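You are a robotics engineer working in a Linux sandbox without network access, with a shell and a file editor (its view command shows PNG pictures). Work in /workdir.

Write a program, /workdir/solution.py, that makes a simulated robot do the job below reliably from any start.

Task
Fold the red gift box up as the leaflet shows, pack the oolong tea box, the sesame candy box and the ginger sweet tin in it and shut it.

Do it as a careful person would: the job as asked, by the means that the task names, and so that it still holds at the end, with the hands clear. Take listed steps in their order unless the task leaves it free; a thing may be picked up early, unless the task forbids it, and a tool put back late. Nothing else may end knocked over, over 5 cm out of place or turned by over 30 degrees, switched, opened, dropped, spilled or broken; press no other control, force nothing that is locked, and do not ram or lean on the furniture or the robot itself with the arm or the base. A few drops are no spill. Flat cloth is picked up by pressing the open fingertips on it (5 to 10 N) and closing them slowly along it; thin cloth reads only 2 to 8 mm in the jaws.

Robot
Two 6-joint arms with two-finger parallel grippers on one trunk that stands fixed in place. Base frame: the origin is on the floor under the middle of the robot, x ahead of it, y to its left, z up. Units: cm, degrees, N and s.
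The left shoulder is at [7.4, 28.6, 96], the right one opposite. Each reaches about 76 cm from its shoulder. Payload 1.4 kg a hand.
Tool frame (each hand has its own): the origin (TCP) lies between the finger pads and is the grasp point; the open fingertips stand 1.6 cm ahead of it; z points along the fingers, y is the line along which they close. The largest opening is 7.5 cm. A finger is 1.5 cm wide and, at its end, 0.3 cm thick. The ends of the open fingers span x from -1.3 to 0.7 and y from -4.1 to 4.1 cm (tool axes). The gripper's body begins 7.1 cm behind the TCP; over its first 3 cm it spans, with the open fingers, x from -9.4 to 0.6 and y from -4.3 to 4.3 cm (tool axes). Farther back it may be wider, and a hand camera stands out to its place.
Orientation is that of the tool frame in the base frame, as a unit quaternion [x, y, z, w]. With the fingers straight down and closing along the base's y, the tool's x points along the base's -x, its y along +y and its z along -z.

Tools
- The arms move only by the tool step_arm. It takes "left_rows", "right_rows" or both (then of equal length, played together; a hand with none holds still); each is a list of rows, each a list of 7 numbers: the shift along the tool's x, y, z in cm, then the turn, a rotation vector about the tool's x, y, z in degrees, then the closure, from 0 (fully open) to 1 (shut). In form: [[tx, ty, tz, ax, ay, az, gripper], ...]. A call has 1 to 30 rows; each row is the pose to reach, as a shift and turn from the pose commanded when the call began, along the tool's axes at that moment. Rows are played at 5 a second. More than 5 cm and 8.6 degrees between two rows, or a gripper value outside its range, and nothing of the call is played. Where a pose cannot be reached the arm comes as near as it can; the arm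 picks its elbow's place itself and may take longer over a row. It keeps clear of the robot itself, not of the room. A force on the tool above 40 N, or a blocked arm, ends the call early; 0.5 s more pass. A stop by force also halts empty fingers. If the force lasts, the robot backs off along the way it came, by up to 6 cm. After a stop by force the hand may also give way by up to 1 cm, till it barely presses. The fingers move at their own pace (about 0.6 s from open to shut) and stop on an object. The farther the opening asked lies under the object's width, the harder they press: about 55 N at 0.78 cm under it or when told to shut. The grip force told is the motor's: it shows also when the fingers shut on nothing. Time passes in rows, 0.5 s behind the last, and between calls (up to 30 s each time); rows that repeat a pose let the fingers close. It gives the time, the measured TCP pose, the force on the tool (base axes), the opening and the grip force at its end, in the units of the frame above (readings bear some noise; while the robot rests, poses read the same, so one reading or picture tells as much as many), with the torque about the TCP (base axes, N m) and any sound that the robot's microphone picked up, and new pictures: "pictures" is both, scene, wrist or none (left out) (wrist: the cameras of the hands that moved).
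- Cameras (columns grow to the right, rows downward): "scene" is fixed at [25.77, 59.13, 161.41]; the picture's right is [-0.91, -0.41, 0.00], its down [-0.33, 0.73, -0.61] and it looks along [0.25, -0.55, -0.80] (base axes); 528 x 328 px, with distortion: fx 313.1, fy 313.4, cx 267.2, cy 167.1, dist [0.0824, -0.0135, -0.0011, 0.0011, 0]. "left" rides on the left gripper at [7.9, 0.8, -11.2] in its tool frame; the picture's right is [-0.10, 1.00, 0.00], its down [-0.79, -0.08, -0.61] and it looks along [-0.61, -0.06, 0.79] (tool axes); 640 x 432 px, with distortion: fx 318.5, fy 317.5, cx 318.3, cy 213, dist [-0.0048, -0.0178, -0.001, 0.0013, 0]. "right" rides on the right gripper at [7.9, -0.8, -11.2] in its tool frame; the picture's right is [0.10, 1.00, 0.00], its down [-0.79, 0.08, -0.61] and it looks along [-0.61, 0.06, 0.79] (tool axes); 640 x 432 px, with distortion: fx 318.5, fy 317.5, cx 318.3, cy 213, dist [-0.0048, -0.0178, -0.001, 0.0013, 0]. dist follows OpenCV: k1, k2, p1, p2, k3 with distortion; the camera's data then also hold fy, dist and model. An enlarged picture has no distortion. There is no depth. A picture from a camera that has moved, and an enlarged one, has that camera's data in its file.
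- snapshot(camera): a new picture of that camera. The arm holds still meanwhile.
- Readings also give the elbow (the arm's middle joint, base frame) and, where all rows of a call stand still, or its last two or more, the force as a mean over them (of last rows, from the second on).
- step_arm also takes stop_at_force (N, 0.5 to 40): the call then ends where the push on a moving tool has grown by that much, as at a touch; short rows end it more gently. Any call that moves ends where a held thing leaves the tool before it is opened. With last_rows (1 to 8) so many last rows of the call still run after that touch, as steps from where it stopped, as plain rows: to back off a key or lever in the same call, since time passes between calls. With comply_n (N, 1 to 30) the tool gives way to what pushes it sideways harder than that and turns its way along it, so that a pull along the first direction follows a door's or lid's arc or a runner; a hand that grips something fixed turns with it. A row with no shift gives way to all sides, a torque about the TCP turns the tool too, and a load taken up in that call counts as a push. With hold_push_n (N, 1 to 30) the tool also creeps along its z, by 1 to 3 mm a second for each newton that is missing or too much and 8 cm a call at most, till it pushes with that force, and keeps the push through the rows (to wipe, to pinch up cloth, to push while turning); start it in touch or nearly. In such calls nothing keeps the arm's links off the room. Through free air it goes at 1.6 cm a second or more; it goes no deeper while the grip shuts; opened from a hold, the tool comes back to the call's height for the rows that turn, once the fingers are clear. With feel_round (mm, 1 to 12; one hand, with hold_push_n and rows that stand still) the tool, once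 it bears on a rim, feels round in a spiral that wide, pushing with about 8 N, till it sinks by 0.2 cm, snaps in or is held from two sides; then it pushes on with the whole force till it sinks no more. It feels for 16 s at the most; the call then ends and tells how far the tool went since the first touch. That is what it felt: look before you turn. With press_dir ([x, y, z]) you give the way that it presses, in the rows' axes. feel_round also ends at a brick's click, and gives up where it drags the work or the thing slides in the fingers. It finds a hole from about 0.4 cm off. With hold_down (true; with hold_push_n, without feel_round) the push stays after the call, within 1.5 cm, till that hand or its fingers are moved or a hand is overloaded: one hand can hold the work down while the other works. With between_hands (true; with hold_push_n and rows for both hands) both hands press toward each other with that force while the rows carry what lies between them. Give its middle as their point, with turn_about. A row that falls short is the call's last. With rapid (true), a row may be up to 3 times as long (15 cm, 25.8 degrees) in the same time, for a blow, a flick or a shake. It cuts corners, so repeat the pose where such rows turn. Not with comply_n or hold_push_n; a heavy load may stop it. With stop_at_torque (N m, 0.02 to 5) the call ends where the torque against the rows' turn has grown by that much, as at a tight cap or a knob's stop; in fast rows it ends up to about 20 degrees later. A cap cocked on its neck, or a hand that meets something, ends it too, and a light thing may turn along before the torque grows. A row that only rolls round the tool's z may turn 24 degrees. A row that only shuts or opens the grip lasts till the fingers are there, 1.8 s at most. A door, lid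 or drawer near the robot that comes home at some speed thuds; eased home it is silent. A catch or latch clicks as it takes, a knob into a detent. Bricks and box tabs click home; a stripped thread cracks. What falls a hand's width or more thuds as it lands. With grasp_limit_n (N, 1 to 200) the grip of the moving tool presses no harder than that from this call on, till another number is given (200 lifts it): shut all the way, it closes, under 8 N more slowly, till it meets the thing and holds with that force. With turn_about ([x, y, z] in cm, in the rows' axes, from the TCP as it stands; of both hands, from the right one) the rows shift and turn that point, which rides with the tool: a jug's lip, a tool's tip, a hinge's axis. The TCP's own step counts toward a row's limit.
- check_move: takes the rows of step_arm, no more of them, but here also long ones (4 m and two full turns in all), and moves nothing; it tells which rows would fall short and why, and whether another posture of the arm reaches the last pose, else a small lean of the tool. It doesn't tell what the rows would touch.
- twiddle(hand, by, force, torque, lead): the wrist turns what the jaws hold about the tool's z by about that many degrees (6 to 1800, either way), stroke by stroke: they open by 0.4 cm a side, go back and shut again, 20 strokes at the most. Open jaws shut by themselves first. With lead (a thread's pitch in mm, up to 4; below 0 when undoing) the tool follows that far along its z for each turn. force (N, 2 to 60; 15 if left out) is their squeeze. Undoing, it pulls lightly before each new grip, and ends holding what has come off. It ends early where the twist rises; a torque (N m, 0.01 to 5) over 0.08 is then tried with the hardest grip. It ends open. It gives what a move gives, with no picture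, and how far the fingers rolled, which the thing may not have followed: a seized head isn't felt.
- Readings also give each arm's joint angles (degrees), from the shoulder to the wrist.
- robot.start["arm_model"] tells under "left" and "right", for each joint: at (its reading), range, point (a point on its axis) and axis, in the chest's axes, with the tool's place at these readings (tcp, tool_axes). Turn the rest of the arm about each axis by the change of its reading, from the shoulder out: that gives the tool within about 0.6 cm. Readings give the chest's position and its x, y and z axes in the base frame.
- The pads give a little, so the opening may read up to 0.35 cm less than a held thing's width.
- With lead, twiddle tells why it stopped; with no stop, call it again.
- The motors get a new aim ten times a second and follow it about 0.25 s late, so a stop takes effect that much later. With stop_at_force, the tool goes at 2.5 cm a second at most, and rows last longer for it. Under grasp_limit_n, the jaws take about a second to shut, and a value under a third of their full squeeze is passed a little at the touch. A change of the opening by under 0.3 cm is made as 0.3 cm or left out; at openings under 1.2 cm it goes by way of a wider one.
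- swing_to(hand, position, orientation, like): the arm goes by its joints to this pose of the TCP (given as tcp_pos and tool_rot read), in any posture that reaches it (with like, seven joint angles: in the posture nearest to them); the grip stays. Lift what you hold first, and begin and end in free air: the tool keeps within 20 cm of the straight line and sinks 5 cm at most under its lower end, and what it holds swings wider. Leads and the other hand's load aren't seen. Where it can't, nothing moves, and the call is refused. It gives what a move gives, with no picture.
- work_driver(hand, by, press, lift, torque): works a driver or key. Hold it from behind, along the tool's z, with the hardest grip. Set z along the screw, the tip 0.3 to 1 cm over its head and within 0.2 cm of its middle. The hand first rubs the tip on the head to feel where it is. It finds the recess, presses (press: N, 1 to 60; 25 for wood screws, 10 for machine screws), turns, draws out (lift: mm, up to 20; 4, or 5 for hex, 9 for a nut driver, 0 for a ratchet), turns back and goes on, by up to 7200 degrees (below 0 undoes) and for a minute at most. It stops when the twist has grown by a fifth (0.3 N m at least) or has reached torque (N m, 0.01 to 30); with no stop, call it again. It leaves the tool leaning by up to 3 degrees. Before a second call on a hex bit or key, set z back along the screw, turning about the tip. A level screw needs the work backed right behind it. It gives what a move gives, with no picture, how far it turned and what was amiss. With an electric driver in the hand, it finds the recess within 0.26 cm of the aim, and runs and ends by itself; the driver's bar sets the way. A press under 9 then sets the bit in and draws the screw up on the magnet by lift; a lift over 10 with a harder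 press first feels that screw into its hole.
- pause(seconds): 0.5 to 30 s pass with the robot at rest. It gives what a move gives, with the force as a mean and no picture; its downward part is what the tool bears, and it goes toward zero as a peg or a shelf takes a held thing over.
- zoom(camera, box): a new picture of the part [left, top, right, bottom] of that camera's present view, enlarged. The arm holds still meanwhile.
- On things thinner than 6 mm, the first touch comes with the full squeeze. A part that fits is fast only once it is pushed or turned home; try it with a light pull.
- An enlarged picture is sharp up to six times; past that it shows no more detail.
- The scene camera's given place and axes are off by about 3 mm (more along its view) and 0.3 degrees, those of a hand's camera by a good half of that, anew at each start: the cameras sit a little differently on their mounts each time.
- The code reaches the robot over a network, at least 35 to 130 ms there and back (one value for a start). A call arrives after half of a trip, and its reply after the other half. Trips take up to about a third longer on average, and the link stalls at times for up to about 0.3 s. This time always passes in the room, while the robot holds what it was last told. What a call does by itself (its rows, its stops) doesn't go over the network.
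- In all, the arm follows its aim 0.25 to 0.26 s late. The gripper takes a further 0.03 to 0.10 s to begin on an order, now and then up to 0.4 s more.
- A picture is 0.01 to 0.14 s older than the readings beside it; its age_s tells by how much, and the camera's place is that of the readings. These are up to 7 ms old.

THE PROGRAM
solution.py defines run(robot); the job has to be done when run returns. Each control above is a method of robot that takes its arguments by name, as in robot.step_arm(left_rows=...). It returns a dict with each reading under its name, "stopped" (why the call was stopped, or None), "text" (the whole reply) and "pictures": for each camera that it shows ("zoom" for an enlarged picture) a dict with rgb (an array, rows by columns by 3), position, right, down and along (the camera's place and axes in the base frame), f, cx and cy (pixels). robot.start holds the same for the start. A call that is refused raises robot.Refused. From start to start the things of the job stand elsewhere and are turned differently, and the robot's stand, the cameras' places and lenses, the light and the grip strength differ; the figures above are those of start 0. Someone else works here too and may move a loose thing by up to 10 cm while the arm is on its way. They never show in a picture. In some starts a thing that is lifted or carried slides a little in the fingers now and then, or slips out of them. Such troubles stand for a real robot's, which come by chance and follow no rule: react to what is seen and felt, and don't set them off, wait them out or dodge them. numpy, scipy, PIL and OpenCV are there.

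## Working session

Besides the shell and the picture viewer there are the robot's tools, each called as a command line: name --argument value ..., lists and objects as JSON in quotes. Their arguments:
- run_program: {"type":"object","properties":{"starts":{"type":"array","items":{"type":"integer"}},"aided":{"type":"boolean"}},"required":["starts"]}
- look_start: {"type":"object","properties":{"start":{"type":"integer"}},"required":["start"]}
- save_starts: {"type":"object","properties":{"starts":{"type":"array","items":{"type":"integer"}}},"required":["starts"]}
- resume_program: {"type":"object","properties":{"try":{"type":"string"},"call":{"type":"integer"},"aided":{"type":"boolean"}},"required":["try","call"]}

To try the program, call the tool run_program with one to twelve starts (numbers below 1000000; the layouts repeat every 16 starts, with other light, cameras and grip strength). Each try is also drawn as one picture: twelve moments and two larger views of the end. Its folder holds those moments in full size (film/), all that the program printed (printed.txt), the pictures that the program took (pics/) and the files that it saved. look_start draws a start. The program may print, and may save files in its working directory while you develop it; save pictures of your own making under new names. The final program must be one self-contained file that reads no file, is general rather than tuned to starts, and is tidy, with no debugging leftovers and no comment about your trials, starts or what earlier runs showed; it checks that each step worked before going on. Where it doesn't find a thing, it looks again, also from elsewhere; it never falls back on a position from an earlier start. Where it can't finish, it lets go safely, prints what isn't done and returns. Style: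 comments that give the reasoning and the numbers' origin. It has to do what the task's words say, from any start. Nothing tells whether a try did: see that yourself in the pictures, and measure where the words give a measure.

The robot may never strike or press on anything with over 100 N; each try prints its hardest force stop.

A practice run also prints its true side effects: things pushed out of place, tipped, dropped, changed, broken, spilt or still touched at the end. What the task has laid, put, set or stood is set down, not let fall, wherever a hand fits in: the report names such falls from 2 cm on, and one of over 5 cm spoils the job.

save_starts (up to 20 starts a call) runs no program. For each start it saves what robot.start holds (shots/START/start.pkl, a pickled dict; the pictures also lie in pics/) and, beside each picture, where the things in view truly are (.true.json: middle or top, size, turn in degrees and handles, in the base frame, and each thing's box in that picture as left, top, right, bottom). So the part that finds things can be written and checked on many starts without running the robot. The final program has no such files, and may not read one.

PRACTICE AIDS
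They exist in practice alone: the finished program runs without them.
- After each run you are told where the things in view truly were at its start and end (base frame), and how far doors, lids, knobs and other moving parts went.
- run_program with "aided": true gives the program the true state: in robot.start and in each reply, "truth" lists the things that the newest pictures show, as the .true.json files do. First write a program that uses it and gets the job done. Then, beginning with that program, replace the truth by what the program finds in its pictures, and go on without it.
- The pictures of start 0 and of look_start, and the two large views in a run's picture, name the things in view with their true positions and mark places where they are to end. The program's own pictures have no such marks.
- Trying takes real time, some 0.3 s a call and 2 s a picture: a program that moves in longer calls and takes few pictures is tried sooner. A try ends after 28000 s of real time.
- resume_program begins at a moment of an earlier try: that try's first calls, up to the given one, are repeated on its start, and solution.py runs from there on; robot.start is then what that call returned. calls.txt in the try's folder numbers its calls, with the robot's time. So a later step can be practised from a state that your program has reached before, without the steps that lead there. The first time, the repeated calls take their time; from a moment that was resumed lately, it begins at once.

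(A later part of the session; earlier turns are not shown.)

```bash
cd /workdir && ls && cat mk.sh && wc -l s?_*.py solution.py
```

```text
__pycache__
all_scene.png
arm0.py
body.pkl
c1.py
c2.py
c3.py
core.py
d0.txt
d1.txt
dbg.py
dbg2.py
dbg3.py
dev.py
dg.py
dry.py
dry.txt
dump.py
e1.py
e2.py
ed.py
ev.py
ev2.py
f1.py
f2.py
f3.py
f4.py
f5.py
fake.py
items.py
iv.py
iv2.py
iv3.py
last.sh
leaf_all.png
lg.sh
lib.py
mk.sh
mos.py
offs.pkl
offs.py
offs2.py
old
p15.py
p16.py
pic.py
pics
pl.py
probe1.pkl
probe2.pkl
qs.py
rect.png
runs
s1_geo.py
s2_box.py
s3_see.py
s4_bot.py
s5_fold.py
s6_pack.py
s7_run.py
shots
show.py
solution.py
start0
t10.py
t11.py
t12.py
t13.py
t14.py
t15.py
t16.py
t5.py
t6.py
t7.py
t8.py
t9.py
top.py
top2.py
v.png
vis.py
wall.py
#!/bin/bash
# ./mk.sh [dev-settings]   final form, or with the practice appendix
cd /workdir
cat s1_geo.py s2_box.py s3_see.py s4_bot.py s5_fold.py s6_pack.py s7_run.py > lib.py
if [ $# -gt 0 ]; then (cat lib.py; echo; echo "$*"; cat dev.py) > solution.py; else cp lib.py solution.py; fi
python3 -m py_compile solution.py
   246 s1_geo.py
   119 s2_box.py
   375 s3_see.py
   372 s4_bot.py
  1133 s5_fold.py
   315 s6_pack.py
    55 s7_run.py
  2615 solution.py
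  5230 total
```

```bash
cd /workdir && cat dev.py && ./mk.sh "MODE='vision';FILM=0;WATCH='tuck|lid'" && tail -n 5 solution.py
```

```text
# ================= practice appendix (MODE='truth'|'vision', RESUME=(run,step index), STOP=step index)
import pickle,sys,os,time,copy,traceback
MODE=globals().get('MODE','vision');RESUME=globals().get('RESUME');STOP=globals().get('STOP',99);FILM=globals().get('FILM',0)
np.set_printoptions(precision=1,suppress=True,linewidth=200)
LOG=open('log.txt','w');REC=open('rec.pkl','wb');TRUTH={};LASTPIC=[0];CLOCK=[0,0]
def log(*a):print('%4d %6.1f'%(CLOCK[1],CLOCK[0]),*a,file=LOG,flush=True)
def short(k):return k.replace('left ','L').replace('right ','R').replace(' wall','').replace(' ','')
def where(skip=('<genexpr>','go','move','track','play','see','look','approach','travel','<lambda>','measure','park','call','back_off','wait','where','<listcomp>','<dictcomp>')):
    f=sys._getframe(1)
    while f.f_code.co_name in skip or f.f_code.co_name.startswith('d_'):f=f.f_back
    return f'{f.f_code.co_name}:{f.f_lineno}'
class Spy:
    def __init__(s,r):s.r=r;s.start=r.start;s.Refused=r.Refused;s.note(r.start)
    def note(s,r):
        CLOCK[0]=r.get('t',CLOCK[0])
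        for t in r.get('truth') or []:TRUTH[t['name'].replace('red gift box ','')]=dict(t,t=CLOCK[0],n=CLOCK[1])
    def __getattr__(s,k):
        def call(**kw):
            try:r=getattr(s.r,k)(**kw)
            except s.Refused as e:log('REFUSED',where(),k,str(e)[:300]);raise
            CLOCK[1]+=1;s.note(r)
            extra=[l for l in r['text'].split('\n') if l.strip() and not re.match(r'(t:|left_|right_|chest|scene|left:|right:|zoom|truth|It is shown|pic|left joints allow|right joints allow|stops so far)',l)]
            if k=='step_arm' and (r['stopped'] or extra):log('  !',where(),[h[0] for h in kw if 'rows' in h],r['stopped'] or '',' | '.join(extra)[:230])
            return r
        return call
def true_box(b):
    t=TRUTH['red gift box'];return Box([*t['centre'][:2],b.box.place[2]+wrap(t['yaw']-b.box.place[2])],{k:TRUTH[k]['now'] if k in TRUTH else b.box.angles[k] for k in HINGES})
def meta(v):return dict({k:x for k,x in v.picture.items() if k!='rgb'},hash=int(v.picture['rgb'].sum(dtype=np.int64)),shape=v.picture['rgb'].shape,pivot=v.pivot,prior=v.prior,doubt=v.doubt,gains=v.gains)
_vi=View.__init__
def d_vi(s,picture,gains,*a,**k):_vi(s,picture,gains,*a,**k);s.gains=gains
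View.__init__=d_vi
_follow=follow;BOT=[None]
BIAS=[np.zeros(3)]
def follow(box,views,hinges,moved):
    try:d_follow(box,views,hinges,moved)
    except (Bumped,Stuck):raise
    except Exception:log('DEVBUG',traceback.format_exc()[-700:])
def d_follow(box,views,hinges,moved):
    b=BOT[0];prior=box.copy();w=where(skip=('follow','see','approach','measure','<lambda>'));T=None
    def old():return [k for k in HINGES if k not in TRUTH or TRUTH[k]['t']<CLOCK[0]-1.5]
    if TRUTH:
        if TRUTH['red gift box']['t']<CLOCK[0]-1.5 or any(k in hinges or abs(prior.angles[k])>3 and k not in LOCKED for k in old()):b.view('scene')
        T=true_box(b)
    stale=old() if T else []
    pickle.dump(dict(kind='box',mode=MODE,n=CLOCK[1],where=w,prior=(prior.place,prior.angles),hinges=hinges,moved=moved,views=[meta(v) for v in views],truth=T and (T.place,T.angles),stale=stale,
                     tilt=T and TRUTH['red gift box'].get('tilt'),q={h:b.joints(h) for h in END},closure=dict(b.closure)),REC);REC.flush()
    if MODE=='truth':
        box.place=T.place;box.angles.update({k:T.angles[k] for k in HINGES if k not in stale})
        for v in views[1:]:register(box,v)
    else:_follow(box,views,hinges,moved)
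    txt=' '.join('%s=%.0f%s'%(short(k),box.angles[k],'' if MODE=='truth' or not T else '(%s%.0f)'%('~'*(k in stale),T.angles[k]))+'~'*(k in stale and MODE=='truth') for k in HINGES
                 if k in hinges or T and abs(T.angles[k]-box.angles[k])>3.5 and k not in stale or abs(box.angles[k]-prior.angles[k])>3.5)
    log('see',w,box.place,('err %s'%(box.place-T.place-BIAS[0]) if MODE!='truth' else '')+(' tilt %s'%TRUTH['red gift box'].get('tilt'))*bool(TRUTH['red gift box'].get('tilt')) if T else '',txt,'hits',[v.hits for v in views])
    if MODE=='hybrid':
        e={k:box.angles[k]-T.angles[k] for k in HINGES if k not in stale}
        for h in END:
            if h+' inner wall' in e:e[h+' inner wall']+=e.pop(h+' wall top',0)
        bad=[k for k in e if abs(e[k])>(12 if 'inner' in k or 'tuck' in k or 'top' in k else 8)];far=np.abs((box.place-T.place-BIAS[0])/(1.3,1.3,4)).max()>1
        if bad or far:
            log('MISS',w,'place'*bool(far),*['%s %.0f(%.0f)'%(short(k),box.angles[k],T.angles[k]) for k in bad])
            box.angles.update({k:T.angles[k] for k in HINGES if k not in stale})
            if far:box.place=T.place+BIAS[0]
            for v in views[1:]:v.error=v.prior.copy();register(box,v)
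LOCKED=[k for k in HINGES if 'ear' in k or 'top' in k or 'inner' in k or 'outer' in k]
_fb=find_blank
def find_blank(b):
    ok=_fb(b);log('blank',ok,b.box and b.box.place,true_box(b).place if TRUTH and b.box else '','tray',b.tray,'edge',b.edge)
    if MODE=='truth':b.box.place=true_box(b).place
    elif TRUTH and ok:BIAS[0]=np.clip(b.box.place-true_box(b).place,-1,1)
    return ok
_fi=fit_item
def fit_item(item,view,**k):
    before=item.place.copy();ok=_fi(item,view,**k);t=TRUTH.get(item.name)
    pickle.dump(dict(kind='item',n=CLOCK[1],name=item.name,prior=before,views=[meta(view)],truth=t),REC);REC.flush()
    log('item',where(skip=('fit_item',)),item.name[:6],ok,item.place,'moved',item.place-before,t and (t['centre'],t['yaw'],t.get('tilt')));return ok
_learn=Bot.learn
def d_learn(b,hand,view):
    _learn(b,hand,view);d=view.error-view.prior
    if view.hits<=30 or np.abs(d[:3]).max()>.7:log('  learn',where(),hand,'hits',view.hits,d)
Bot.learn=d_learn
_go=Bot.go
def d_go(b,goals,**kw):
    try:return _go(b,goals,**kw)
    finally:
        if b.box:
            log('    go',where(),*['%s tip %s goal %s F %s w %.2f g %.0f'%(h[0],b.tip(h),b.box.R.T@(b.goal[h].p+b.goal[h].R@TIP-b.box.origin),b.box.R.T@b.now[h+'_force'],b.width(h),b.now[h+'_gripper_force']) for h in goals if b.box])
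            if TRUTH and FILM and where().split(':')[0] in FILM and CLOCK[0]>LASTPIC[0]+1.5:probe(b,list(goals))
Bot.go=d_go
def probe(b,hands):
    t0=CLOCK[0];b.view('scene');vs={h:b.view(h) for h in END};T=true_box(b);LASTPIC[0]=CLOCK[0];txt=''
    for h in hands:
        v=vs[h];register(T,v);p,R=b.reading(h);p=p+v.error[:3];R=T.R.T@from_vector(v.error[3:])@R
        txt+=' true tip %s z %s y %s n%d'%(T.R.T@(p-T.origin)+R@TIP,(R[:,2]*100).round(),(R[:,1]*100).round(),v.hits)
    log('      ',' '.join('%s=%.0f'%(short(k),x['now'])+'~'*(x['t']<t0) for k,x in TRUTH.items() if 'now' in x and (abs(x['now']-b.box.angles.get(k,0))>2 or WATCH and re.search(WATCH,k))),'tilt',TRUTH['red gift box'].get('tilt'),txt)
WATCH=globals().get('WATCH')
_bp=Bot.best_place
def d_bp(b,*a):p=_bp(b,*a);log('place',where(),p);return p
Bot.best_place=d_bp
_co=carry_out;STEP=[0]
def carry_out(b,step,*a):
    i=STEP[0];STEP[0]+=1
    if RESUME and i<RESUME[1]:return
    if i>=STOP:raise Stuck('practice stop')
    g=b.grip and {k:(v if k!='box' else (v.place,v.angles)) for k,v in b.grip.__dict__.items() if k!='b'}
    st={k:v for k,v in b.__dict__.items() if k not in('robot','now','arm','box','grip','goal','offsets')};st['seen']={h:b.offsets[h].seen for h in END}
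    pickle.dump((st,MODEL[0],b.box and (b.box.place,b.box.angles),g,{h:x.__dict__ for h,x in b.goal.items()},TRUTH,CLOCK),open(f'step{i}.pkl','wb'))
    log('=== STEP',i,step.__name__,*[getattr(x,'name',x) for x in a],'real %.0f'%(time.time()-T0))
    try:_co(b,step,*a)
    except Exception as e:log('FAILED',repr(e)[:200]);raise
_init=Bot.__init__;MODEL=[None];T0=time.time()
def d_init(b,robot):
    global RESUME
    BOT[0]=b
    if not RESUME:MODEL[0]={k:robot.start[k] for k in('arm_model','chest position')};return _init(b,robot)
    import glob
    t=robot.start.get('t') or robot.r.pause(seconds=.5)['t']-.6
    found=[(abs(pickle.load(open(f,'rb'))[-1][0]-t),f) for r in RESUME.split() for f in glob.glob(f'/workdir/runs/{r}*/step*.pkl')]
    d,f=min(found,key=lambda x:(round(x[0],2),[-ord(c) for c in x[1]]));RESUME=(f,int(re.search(r'step(\d+)',f).group(1)));log('resume',f,'%.2f'%d)
    st,MODEL[0],box,g,goal,tr,ck=pickle.load(open(f,'rb'))
    robot.start={**robot.start,**MODEL[0],'pictures':{'scene':st['scene']}};now=dict(robot.start)
    if 'left_tcp_pos' not in now:robot.start.update(robot.r.pause(seconds=.5));robot.start['pictures']={'scene':st['scene']};ck[1]+=1
    _init(b,robot);b.__dict__.update(st);b.box=box and Box(*box);CLOCK[1]=ck[1]
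    for h in END:
        for x in st['seen'][h]:b.offsets[h].add(*x)
    if TRUTH or MODE!='vision':
        for k,v in tr.items():TRUTH.setdefault(k,v)
    if box and 'red gift box' in tr:BIAS[0]=np.clip(b.box.place-true_box(b).place,-1.3,1.3)
    if b.home is None and box:b.home=b.box.place.copy()
    if g:b.grip=Grip.__new__(Grip);b.grip.__dict__.update(g,b=b,box=Box(*g['box']))
    for h,x in goal.items():b.goal[h]=Goal.__new__(Goal);b.goal[h].__dict__.update(x)
Bot.__init__=d_init
_run=run
def run(robot):
    try:_run(Spy(robot))
    except Exception:log(traceback.format_exc()[-900:]);raise
    log('=== END real %.0f'%(time.time()-T0))
_run=run
def run(robot):
    try:_run(Spy(robot))
    except Exception:log(traceback.format_exc()[-900:]);raise
    log('=== END real %.0f'%(time.time()-T0))
```

run_program --starts '[88,89,90,91,92,93,94,95,96,97,98,99]' --aided true

```text
start 88: the program ran to its end; ended at 1416 s after 901 calls; force stops 0; side effects: none; picture: runs/087_start88/film.png
truly, at the start (base frame, cm): red gift box middle [33.4, 21.9, 74.1], turned -66.0 degrees; oolong tea box middle [46.5, -15.9, 75.5], turned 104.0 degrees; red gift box inside top [33.8, 22.1, 74.3], turned -66.0 degrees; sesame candy box middle [39.2, -17.7, 75.3], turned 104.0 degrees; ginger sweet tin middle [31.6, -19.6, 75.3], turned 104.0 degrees; red gift box back wall middle [42.4, 25.9, 74.1], turned to -0.0 degrees (shut 90.0, open 0.0); red gift box front wall middle [24.4, 18.0, 74.1], turned to 0.0 degrees (shut 90.0, open 0.0); gift tray middle [39.2, -17.7, 74.7], turned 104.0 degrees; red gift box right outer wall middle [38.9, 9.3, 74.1], turned to 0.0 degrees (shut 90.0, open 0.0); red gift box right back ear middle [47.4, 14.0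, 74.1], turned to 0.0 degrees (shut 90.0, open 0.0); red gift box right front ear middle [29.7, 6.2, 74.1], turned to -0.0 degrees (shut 90.0, open 0.0); red gift box right wall top middle [40.4, 5.9, 74.1], turned to 0.0 degrees (shut 90.0, open 0.0); red gift box right inner wall middle [41.9, 2.5, 74.1], turned to 0.0 degrees (shut 90.0, open 0.0); red gift box left outer wall middle [27.8, 34.5, 74.1], turned to 0.0 degrees (shut 90.0, open 0.0); red gift box left back ear middle [37.1, 37.6, 74.1], turned to 0.0 degrees (shut 90.0, open 0.0); red gift box left front ear middle [19.4, 29.8, 74.1], turned to -0.0 degrees (shut 90.0, open 0.0)
truly, at the end (base frame, cm): red gift box middle [42.1, 11.1, 74.1], turned -92.0 degrees; red gift box left wall top middle [42.5, 21.1, 81.0], turned to 80.2 degrees (shut 90.0, open 0.0); red gift box left front ear middle [38.9, 21.2, 77.5], turned to 89.6 degrees (shut 90.0, open 0.0); red gift box left outer wall middle [42.5, 21.4, 77.6], turned to 89.7 degrees (shut 90.0, open 0.0); red gift box left inner wall middle [42.5, 20.7, 77.7], turned to 99.1 degrees (shut 90.0, open 0.0); red gift box left lid wing middle [42.6, 20.2, 78.2], turned to 91.3 degrees (shut 90.0, open 0.0); gift tray middle [41.9, -16.3, 74.7], turned 103.0 degrees; red gift box lid middle [42.2, 11.0, 80.7], turned to 91.5 degrees (shut 90.0, open 0.0); red gift box front wall middle [35.7, 11.3, 77.5], turned to 89.4 degrees (shut 90.0, open 0.0); red gift box tuck flap middle [36.0, 11.3, 77.4], turned to 88.1 degrees (shut 90.0, open 0.0); red gift box right wall top middle [41.8, 1.0, 81.0], turned to 80.1 degrees (shut 90.0, open 0.0); red gift box back wall middle [48.5, 10.8, 77.6], turned to 90.6 degrees (shut 90.0, open 0.0); red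 gift box right outer wall middle [41.8, 0.7, 77.6], turned to 89.7 degrees (shut 90.0, open 0.0); red gift box right inner wall middle [41.8, 1.4, 77.7], turned to 99.2 degrees (shut 90.0, open 0.0)
truly, parts that move: red gift box back wall turns from 90 (shut) to 0 (open) degrees: -0 at the start, -0 to 153.9 on the way, 90.6 at the end; red gift box front wall turns from 90 (shut) to 0 (open) degrees: 0 at the start, 0 to 144.7 on the way, 89.4 at the end; red gift box right outer wall turns from 90 (shut) to 0 (open) degrees: 0 at the start, 0 to 90.5 on the way, 89.7 at the end; red gift box right back ear turns from 90 (shut) to 0 (open) degrees: 0 at the start, -50.8 to 154.9 on the way, 89.6 at the end; red gift box right front ear turns from 90 (shut) to 0 (open) degrees: -0 at the start, -22.8 to 157.7 on the way, 89.6 at the end; red gift box right wall top turns from 90 (shut) to 0 (open) degrees: 0 at the start, -0.1 to 82.3 on the way, 80.1 at the end; red gift box right inner wall turns from 90 (shut) to 0 (open) degrees: 0 at the start, 0 to 134.6 on the way, 99.2 at the end; red gift box left outer wall turns from 90 (shut) to 0 (open) degrees: 0 at the start, 0 to 90.5 on the way, 89.7 at the end
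The box is folded, packed and shut.

start 89: the program ran to its end; ended at 1489 s after 932 calls; force stops 0; side effects: none; picture: runs/087_start89/film.png
truly, at the start (base frame, cm): red gift box middle [43.3, 26.1, 74.1], turned -74.0 degrees; oolong tea box middle [45.5, -22.7, 75.5], turned 48.0 degrees; red gift box inside top [43.7, 26.2, 74.3], turned -74.0 degrees; sesame candy box middle [39.8, -17.7, 75.3], turned 48.0 degrees; ginger sweet tin middle [34.0, -12.5, 75.3], turned 48.0 degrees; red gift box front wall middle [33.9, 23.5, 74.1], turned to 0.0 degrees (shut 90.0, open 0.0); red gift box right front ear middle [37.5, 11.1, 74.1], turned to -0.0 degrees (shut 90.0, open 0.0); red gift box left front ear middle [30.5, 35.9, 74.1], turned to -0.0 degrees (shut 90.0, open 0.0); red gift box right outer wall middle [47.0, 12.9, 74.1], turned to 0.0 degrees (shut 90.0, open 0.0); red gift box right wall top middle [48.0, 9.3, 74.1], turned to 0.0 degrees (shut 90.0, open 0.0); red gift box left outer wall middle [39.6, 39.3, 74.1], turned to 0.0 degrees (shut 90.0, open 0.0); red gift box back wall middle [52.7, 28.7, 74.1], turned to -0.0 degrees (shut 90.0, open 0.0); red gift box right inner wall middle [49.0, 5.7, 74.1], turned to 0.0 degrees (shut 90.0, open 0.0); red gift box left wall top middle [38.6, 42.9, 74.1], turned to 0.0 degrees (shut 90.0, open 0.0); red gift box right back ear middle [56.1, 16.3, 74.1], turned to 0.0 degrees (shut 90.0, open 0.0); red gift box left back ear middle [49.1, 41.1, 74.1], turned to 0.0 degrees (shut 90.0, open 0.0)
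truly, at the end (base frame, cm): red gift box middle [40.9, 12.0, 74.1], turned -123.0 degrees; oolong tea box middle [44.4, 10.9, 75.4], turned 58.0 degrees; red gift box inside top [41.3, 11.7, 74.3], turned -123.0 degrees; sesame candy box middle [39.5, 15.0, 75.2], turned 58.0 degrees; ginger sweet tin middle [33.5, -13.1, 75.3], turned 30.0 degrees; gift tray middle [39.8, -16.9, 74.7], turned 48.0 degrees; red gift box left wall top middle [46.4, 20.4, 80.9], turned to 90.4 degrees (shut 90.0, open 0.0); red gift box left outer wall middle [46.6, 20.7, 77.6], turned to 89.6 degrees (shut 90.0, open 0.0); red gift box left inner wall middle [46.2, 20.1, 77.6], turned to 89.0 degrees (shut 90.0, open 0.0); red gift box front wall middle [35.6, 15.4, 77.5], turned to 89.9 degrees (shut 90.0, open 0.0); red gift box right lid wing middle [41.3, -2.3, 87.1], turned to 0.0 degrees (shut 90.0, open 0.0); red gift box left lid wing middle [54.1, 17.5, 87.1], turned to -0.0 degrees (shut 90.0, open 0.0); red gift box left back ear middle [49.4, 18.4, 77.5], turned to 89.6 degrees (shut 90.0, open 0.0); red gift box tuck flap middle [47.5, 7.7, 95.5], turned to 49.6 degrees (shut 90.0, open 0.0); red gift box lid middle [47.7, 7.6, 87.0], turned to -13.6 degrees (shut 90.0, open 0.0); red gift box right wall top middle [35.5, 3.5, 81.0], turned to 89.4 degrees (shut 90.0, open 0.0)
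truly, parts that move: red gift box front wall turns from 90 (shut) to 0 (open) degrees: 0 at the start, -0.1 to 140.4 on the way, 89.9 at the end; red gift box right front ear turns from 90 (shut) to 0 (open) degrees: -0 at the start, -11.3 to 154.7 on the way, 89.6 at the end; red gift box left front ear turns from 90 (shut) to 0 (open) degrees: -0 at the start, -11.3 to 147.1 on the way, 89.6 at the end; red gift box right outer wall turns from 90 (shut) to 0 (open) degrees: 0 at the start, -4.2 to 90.5 on the way, 89.6 at the end; red gift box right wall top turns from 90 (shut) to 0 (open) degrees: 0 at the start, -0.1 to 99.2 on the way, 89.4 at the end; red gift box left outer wall turns from 90 (shut) to 0 (open) degrees: 0 at the start, 0 to 90.4 on the way, 89.6 at the end; red gift box back wall turns from 90 (shut) to 0 (open) degrees: -0 at the start, -0 to 161.1 on the way, 89.4 at the end; red gift box right inner wall turns from 90 (shut) to 0 (open) degrees: 0 at the start, 0 to 110.7 on the way, 90 at the end
Giving up: the ginger sweet tin cannot be brought into the box. Not done: pack the ginger sweet tin; set the things clear of the lid's wings; fold the lid's left wing; fold the lid's right wing; shut the lid.

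start 90: the program ran to its end; ended at 1294 s after 807 calls; force stops 1, the hardest at 40 N; side effects: none; picture: runs/087_start90/film.png
truly, at the start (base frame, cm): red gift box middle [39.4, 20.8, 74.1], turned -57.0 degrees; oolong tea box middle [33.8, -34.1, 75.5], turned 5.0 degrees; red gift box inside top [39.7, 21.0, 74.3], turned -57.0 degrees; sesame candy box middle [33.1, -26.5, 75.3], turned 5.0 degrees; ginger sweet tin middle [32.5, -18.8, 75.3], turned 5.0 degrees; red gift box front wall middle [31.2, 15.5, 74.1], turned to 0.0 degrees (shut 90.0, open 0.0); red gift box right front ear middle [38.3, 4.7, 74.1], turned to -0.0 degrees (shut 90.0, open 0.0); red gift box right outer wall middle [46.8, 9.3, 74.1], turned to 0.0 degrees (shut 90.0, open 0.0); red gift box right wall top middle [48.9, 6.1, 74.1], turned to 0.0 degrees (shut 90.0, open 0.0); red gift box right inner wall middle [50.9, 3.1, 74.1], turned to 0.0 degrees (shut 90.0, open 0.0); red gift box left front ear middle [24.2, 26.3, 74.1], turned to -0.0 degrees (shut 90.0, open 0.0); red gift box right back ear middle [54.5, 15.3, 74.1], turned to 0.0 degrees (shut 90.0, open 0.0); red gift box back wall middle [47.6, 26.1, 74.1], turned to -0.0 degrees (shut 90.0, open 0.0); red gift box left outer wall middle [31.9, 32.3, 74.1], turned to 0.0 degrees (shut 90.0, open 0.0); gift tray middle [33.1, -26.5, 74.7], turned 5.0 degrees; red gift box left wall top middle [29.8, 35.5, 74.1], turned to 0.0 degrees (shut 90.0, open 0.0)
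truly, at the end (base frame, cm): red gift box middle [39.8, 11.7, 74.1], turned -122.0 degrees; oolong tea box middle [33.8, -34.1, 75.5], turned 5.0 degrees; red gift box inside top [40.1, 11.5, 74.3], turned -122.0 degrees; sesame candy box middle [33.1, -26.5, 75.3], turned 5.0 degrees; ginger sweet tin middle [32.5, -18.8, 75.3], turned 5.0 degrees; gift tray middle [33.1, -26.5, 74.7], turned 5.0 degrees; red gift box left wall top middle [45.1, 20.2, 81.0], turned to 81.9 degrees (shut 90.0, open 0.0); red gift box left outer wall middle [45.3, 20.4, 77.6], turned to 89.6 degrees (shut 90.0, open 0.0); red gift box left inner wall middle [44.9, 19.8, 77.7], turned to 97.4 degrees (shut 90.0, open 0.0); red gift box front wall middle [34.4, 15.1, 77.5], turned to 90.0 degrees (shut 90.0, open 0.0); red gift box left lid wing middle [52.3, 17.7, 87.2], turned to 0.0 degrees (shut 90.0, open 0.0); red gift box right lid wing middle [39.8, -2.2, 87.2], turned to 0.3 degrees (shut 90.0, open 0.0); red gift box tuck flap middle [44.9, 8.5, 95.1], turned to 61.6 degrees (shut 90.0, open 0.0); red gift box lid middle [46.0, 7.8, 87.1], turned to -10.0 degrees (shut 90.0, open 0.0); red gift box back wall middle [45.2, 8.3, 77.6], turned to 90.4 degrees (shut 90.0, open 0.0); red gift box right front ear middle [31.5, 5.1, 77.4], turned to 89.6 degrees (shut 90.0, open 0.0)
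truly, parts that move: red gift box front wall turns from 90 (shut) to 0 (open) degrees: 0 at the start, -0.1 to 144 on the way, 90 at the end; red gift box right front ear turns from 90 (shut) to 0 (open) degrees: -0 at the start, -20.9 to 156.8 on the way, 89.6 at the end; red gift box right outer wall turns from 90 (shut) to 0 (open) degrees: 0 at the start, 0 to 90.6 on the way, 89.6 at the end; red gift box right wall top turns from 90 (shut) to 0 (open) degrees: 0 at the start, 0 to 99.2 on the way, 89.6 at the end; red gift box right inner wall turns from 90 (shut) to 0 (open) degrees: 0 at the start, 0 to 111 on the way, 89.8 at the end; red gift box left front ear turns from 90 (shut) to 0 (open) degrees: -0 at the start, -20.9 to 156.1 on the way, 89.6 at the end; red gift box right back ear turns from 90 (shut) to 0 (open) degrees: 0 at the start, -60.2 to 154.1 on the way, 89.6 at the end; red gift box back wall turns from 90 (shut) to 0 (open) degrees: -0 at the start, -0 to 156.6 on the way, 90.4 at the end
Giving up: the oolong tea box cannot be brought into the box. Not done: pack the oolong tea box; pack the sesame candy box; pack the ginger sweet tin; set the things clear of the lid's wings; fold the lid's left wing; fold the lid's right wing; shut the lid.

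start 91: the program ran to its end; ended at 1747 s after 1046 calls; force stops 0; side effects: none; picture: runs/087_start91/film.png
truly, at the start (base frame, cm): red gift box middle [44.5, 5.3, 74.1], turned -53.0 degrees; oolong tea box middle [63.7, -29.4, 75.5], turned 87.0 degrees; red gift box inside top [44.8, 5.5, 74.3], turned -53.0 degrees; sesame candy box middle [56.1, -29.0, 75.3], turned 87.0 degrees; ginger sweet tin middle [48.3, -28.6, 75.3], turned 87.0 degrees; red gift box left front ear middle [29.0, 9.9, 74.1], turned to -0.0 degrees (shut 90.0, open 0.0); red gift box front wall middle [36.6, -0.5, 74.1], turned to 0.0 degrees (shut 90.0, open 0.0); red gift box left outer wall middle [36.3, 16.3, 74.1], turned to 0.0 degrees (shut 90.0, open 0.0); red gift box left wall top middle [34.1, 19.3, 74.1], turned to 0.0 degrees (shut 90.0, open 0.0); red gift box left inner wall middle [31.9, 22.3, 74.1], turned to 0.0 degrees (shut 90.0, open 0.0); red gift box right front ear middle [44.4, -10.8, 74.1], turned to -0.0 degrees (shut 90.0, open 0.0); red gift box left back ear middle [44.6, 21.4, 74.1], turned to 0.0 degrees (shut 90.0, open 0.0); red gift box right outer wall middle [52.7, -5.8, 74.1], turned to 0.0 degrees (shut 90.0, open 0.0); red gift box back wall middle [52.4, 11.1, 74.1], turned to -0.0 degrees (shut 90.0, open 0.0); red gift box right wall top middle [54.9, -8.8, 74.1], turned to 0.0 degrees (shut 90.0, open 0.0); red gift box right back ear middle [59.9, 0.7, 74.1], turned to 0.0 degrees (shut 90.0, open 0.0)
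truly, at the end (base frame, cm): red gift box middle [39.5, 10.4, 74.1], turned -93.0 degrees; red gift box left wall top middle [40.0, 20.4, 81.0], turned to 88.2 degrees (shut 90.0, open 0.0); red gift box left front ear middle [36.5, 20.6, 77.5], turned to 89.6 degrees (shut 90.0, open 0.0); red gift box left outer wall middle [40.1, 20.7, 77.6], turned to 89.6 degrees (shut 90.0, open 0.0); red gift box left lid wing middle [40.1, 19.3, 78.2], turned to 95.0 degrees (shut 90.0, open 0.0); gift tray middle [56.9, -28.9, 74.7], turned 88.0 degrees; red gift box lid middle [39.6, 10.4, 80.7], turned to 91.5 degrees (shut 90.0, open 0.0); red gift box front wall middle [33.1, 10.7, 77.5], turned to 89.4 degrees (shut 90.0, open 0.0); red gift box tuck flap middle [33.4, 10.7, 77.4], turned to 88.1 degrees (shut 90.0, open 0.0); red gift box right wall top middle [38.9, 0.4, 81.0], turned to 85.8 degrees (shut 90.0, open 0.0); red gift box right outer wall middle [38.9, 0.0, 77.6], turned to 89.6 degrees (shut 90.0, open 0.0); red gift box right front ear middle [35.4, 0.6, 77.5], turned to 89.6 degrees (shut 90.0, open 0.0); red gift box right inner wall middle [39.0, 0.8, 77.7], turned to 93.6 degrees (shut 90.0, open 0.0); red gift box right lid wing middle [39.1, 1.4, 78.2], turned to 93.6 degrees (shut 90.0, open 0.0); red gift box back wall middle [45.9, 10.0, 77.6], turned to 90.6 degrees (shut 90.0, open 0.0)
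truly, parts that move: red gift box left front ear turns from 90 (shut) to 0 (open) degrees: -0 at the start, -21.3 to 148.8 on the way, 89.6 at the end; red gift box front wall turns from 90 (shut) to 0 (open) degrees: 0 at the start, 0 to 144.1 on the way, 89.4 at the end; red gift box left outer wall turns from 90 (shut) to 0 (open) degrees: 0 at the start, 0 to 90.5 on the way, 89.6 at the end; red gift box left wall top turns from 90 (shut) to 0 (open) degrees: 0 at the start, 0 to 98.5 on the way, 88.2 at the end; red gift box left inner wall turns from 90 (shut) to 0 (open) degrees: 0 at the start, 0 to 108.5 on the way, 91.2 at the end; red gift box right front ear turns from 90 (shut) to 0 (open) degrees: -0 at the start, -21.3 to 154.2 on the way, 89.6 at the end; red gift box left back ear turns from 90 (shut) to 0 (open) degrees: 0 at the start, -74.4 to 157.6 on the way, 89.6 at the end; red gift box right outer wall turns from 90 (shut) to 0 (open) degrees: 0 at the start, 0 to 90.5 on the way, 89.6 at the end
The box is folded, packed and shut.

start 92: the program ran to its end; ended at 1685 s after 1081 calls; force stops 0; side effects: none; picture: runs/087_start92/film.png
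truly, at the start (base frame, cm): red gift box middle [44.1, 18.2, 74.1], turned -86.0 degrees; oolong tea box middle [64.2, -31.3, 75.5], turned 14.0 degrees; red gift box inside top [44.5, 18.2, 74.3], turned -86.0 degrees; sesame candy box middle [62.3, -24.0, 75.3], turned 14.0 degrees; ginger sweet tin middle [60.5, -16.4, 75.3], turned 14.0 degrees; red gift box front wall middle [34.4, 17.6, 74.1], turned to 0.0 degrees (shut 90.0, open 0.0); red gift box right front ear middle [35.3, 4.7, 74.1], turned to -0.0 degrees (shut 90.0, open 0.0); red gift box left front ear middle [33.7, 30.4, 74.1], turned to -0.0 degrees (shut 90.0, open 0.0); red gift box right outer wall middle [45.0, 4.4, 74.1], turned to 0.0 degrees (shut 90.0, open 0.0); red gift box left outer wall middle [43.3, 31.9, 74.1], turned to 0.0 degrees (shut 90.0, open 0.0); red gift box back wall middle [53.9, 18.8, 74.1], turned to -0.0 degrees (shut 90.0, open 0.0); red gift box right wall top middle [45.2, 0.7, 74.1], turned to 0.0 degrees (shut 90.0, open 0.0); red gift box left wall top middle [43.1, 35.6, 74.1], turned to 0.0 degrees (shut 90.0, open 0.0); red gift box right back ear middle [54.6, 5.9, 74.1], turned to 0.0 degrees (shut 90.0, open 0.0); red gift box right inner wall middle [45.4, -3.0, 74.1], turned to 0.0 degrees (shut 90.0, open 0.0); red gift box left back ear middle [53.0, 31.6, 74.1], turned to 0.0 degrees (shut 90.0, open 0.0)
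truly, at the end (base frame, cm): red gift box middle [40.5, 11.1, 74.1], turned -88.0 degrees; red gift box left wall top middle [40.2, 21.1, 81.0], turned to 84.2 degrees (shut 90.0, open 0.0); red gift box left outer wall middle [40.2, 21.4, 77.6], turned to 89.6 degrees (shut 90.0, open 0.0); red gift box left inner wall middle [40.2, 20.7, 77.7], turned to 95.2 degrees (shut 90.0, open 0.0); red gift box left lid wing middle [40.3, 20.1, 78.2], turned to 94.9 degrees (shut 90.0, open 0.0); red gift box lid middle [40.6, 11.1, 80.7], turned to 91.5 degrees (shut 90.0, open 0.0); red gift box front wall middle [34.1, 10.9, 77.5], turned to 89.4 degrees (shut 90.0, open 0.0); red gift box tuck flap middle [34.4, 10.9, 77.4], turned to 88.1 degrees (shut 90.0, open 0.0); red gift box right wall top middle [40.8, 1.1, 81.0], turned to 89.4 degrees (shut 90.0, open 0.0); red gift box back wall middle [46.8, 11.3, 77.6], turned to 90.6 degrees (shut 90.0, open 0.0); red gift box right front ear middle [37.2, 1.0, 77.5], turned to 89.6 degrees (shut 90.0, open 0.0); red gift box right outer wall middle [40.8, 0.7, 77.6], turned to 89.6 degrees (shut 90.0, open 0.0); red gift box right inner wall middle [40.8, 1.5, 77.6], turned to 89.9 degrees (shut 90.0, open 0.0); red gift box right lid wing middle [40.8, 2.0, 78.2], turned to 93.2 degrees (shut 90.0, open 0.0); gift tray middle [62.8, -24.0, 74.7], turned 12.0 degrees
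truly, parts that move: red gift box front wall turns from 90 (shut) to 0 (open) degrees: 0 at the start, -0.1 to 143.4 on the way, 89.4 at the end; red gift box right front ear turns from 90 (shut) to 0 (open) degrees: -0 at the start, -19.2 to 153.8 on the way, 89.6 at the end; red gift box left front ear turns from 90 (shut) to 0 (open) degrees: -0 at the start, -19.2 to 148.4 on the way, 89.6 at the end; red gift box right outer wall turns from 90 (shut) to 0 (open) degrees: 0 at the start, -1 to 90.5 on the way, 89.6 at the end; red gift box left outer wall turns from 90 (shut) to 0 (open) degrees: 0 at the start, 0 to 90.5 on the way, 89.6 at the end; red gift box back wall turns from 90 (shut) to 0 (open) degrees: -0 at the start, -0 to 161.5 on the way, 90.6 at the end; red gift box right wall top turns from 90 (shut) to 0 (open) degrees: 0 at the start, -0.1 to 99 on the way, 89.4 at the end; red gift box left wall top turns from 90 (shut) to 0 (open) degrees: 0 at the start, -0.1 to 85.2 on the way, 84.2 at the end
The box is folded, packed and shut.

start 93: the program ran to its end; ended at 1528 s after 955 calls; force stops 0; side effects: none; picture: runs/087_start93/film.png
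truly, at the start (base frame, cm): red gift box middle [48.8, 13.0, 74.1], turned -32.0 degrees; oolong tea box middle [35.1, -15.4, 75.5], turned -95.0 degrees; red gift box inside top [49.0, 13.3, 74.3], turned -32.0 degrees; sesame candy box middle [42.7, -16.0, 75.3], turned -95.0 degrees; ginger sweet tin middle [50.5, -16.6, 75.3], turned -95.0 degrees; gift tray middle [42.7, -16.0, 74.7], turned -95.0 degrees; red gift box left front ear middle [32.8, 11.6, 74.1], turned to -0.0 degrees (shut 90.0, open 0.0); red gift box left wall top middle [34.0, 22.2, 74.1], turned to 0.0 degrees (shut 90.0, open 0.0); red gift box left inner wall middle [30.8, 24.1, 74.1], turned to 0.0 degrees (shut 90.0, open 0.0); red gift box left outer wall middle [37.1, 20.2, 74.1], turned to 0.0 degrees (shut 90.0, open 0.0); red gift box front wall middle [43.7, 4.7, 74.1], turned to 0.0 degrees (shut 90.0, open 0.0); red gift box right front ear middle [54.6, -2.0, 74.1], turned to -0.0 degrees (shut 90.0, open 0.0); red gift box left back ear middle [43.0, 28.0, 74.1], turned to 0.0 degrees (shut 90.0, open 0.0); red gift box back wall middle [54.0, 21.3, 74.1], turned to -0.0 degrees (shut 90.0, open 0.0); red gift box right outer wall middle [60.5, 5.7, 74.1], turned to 0.0 degrees (shut 90.0, open 0.0); red gift box right wall top middle [63.7, 3.8, 74.1], turned to 0.0 degrees (shut 90.0, open 0.0)
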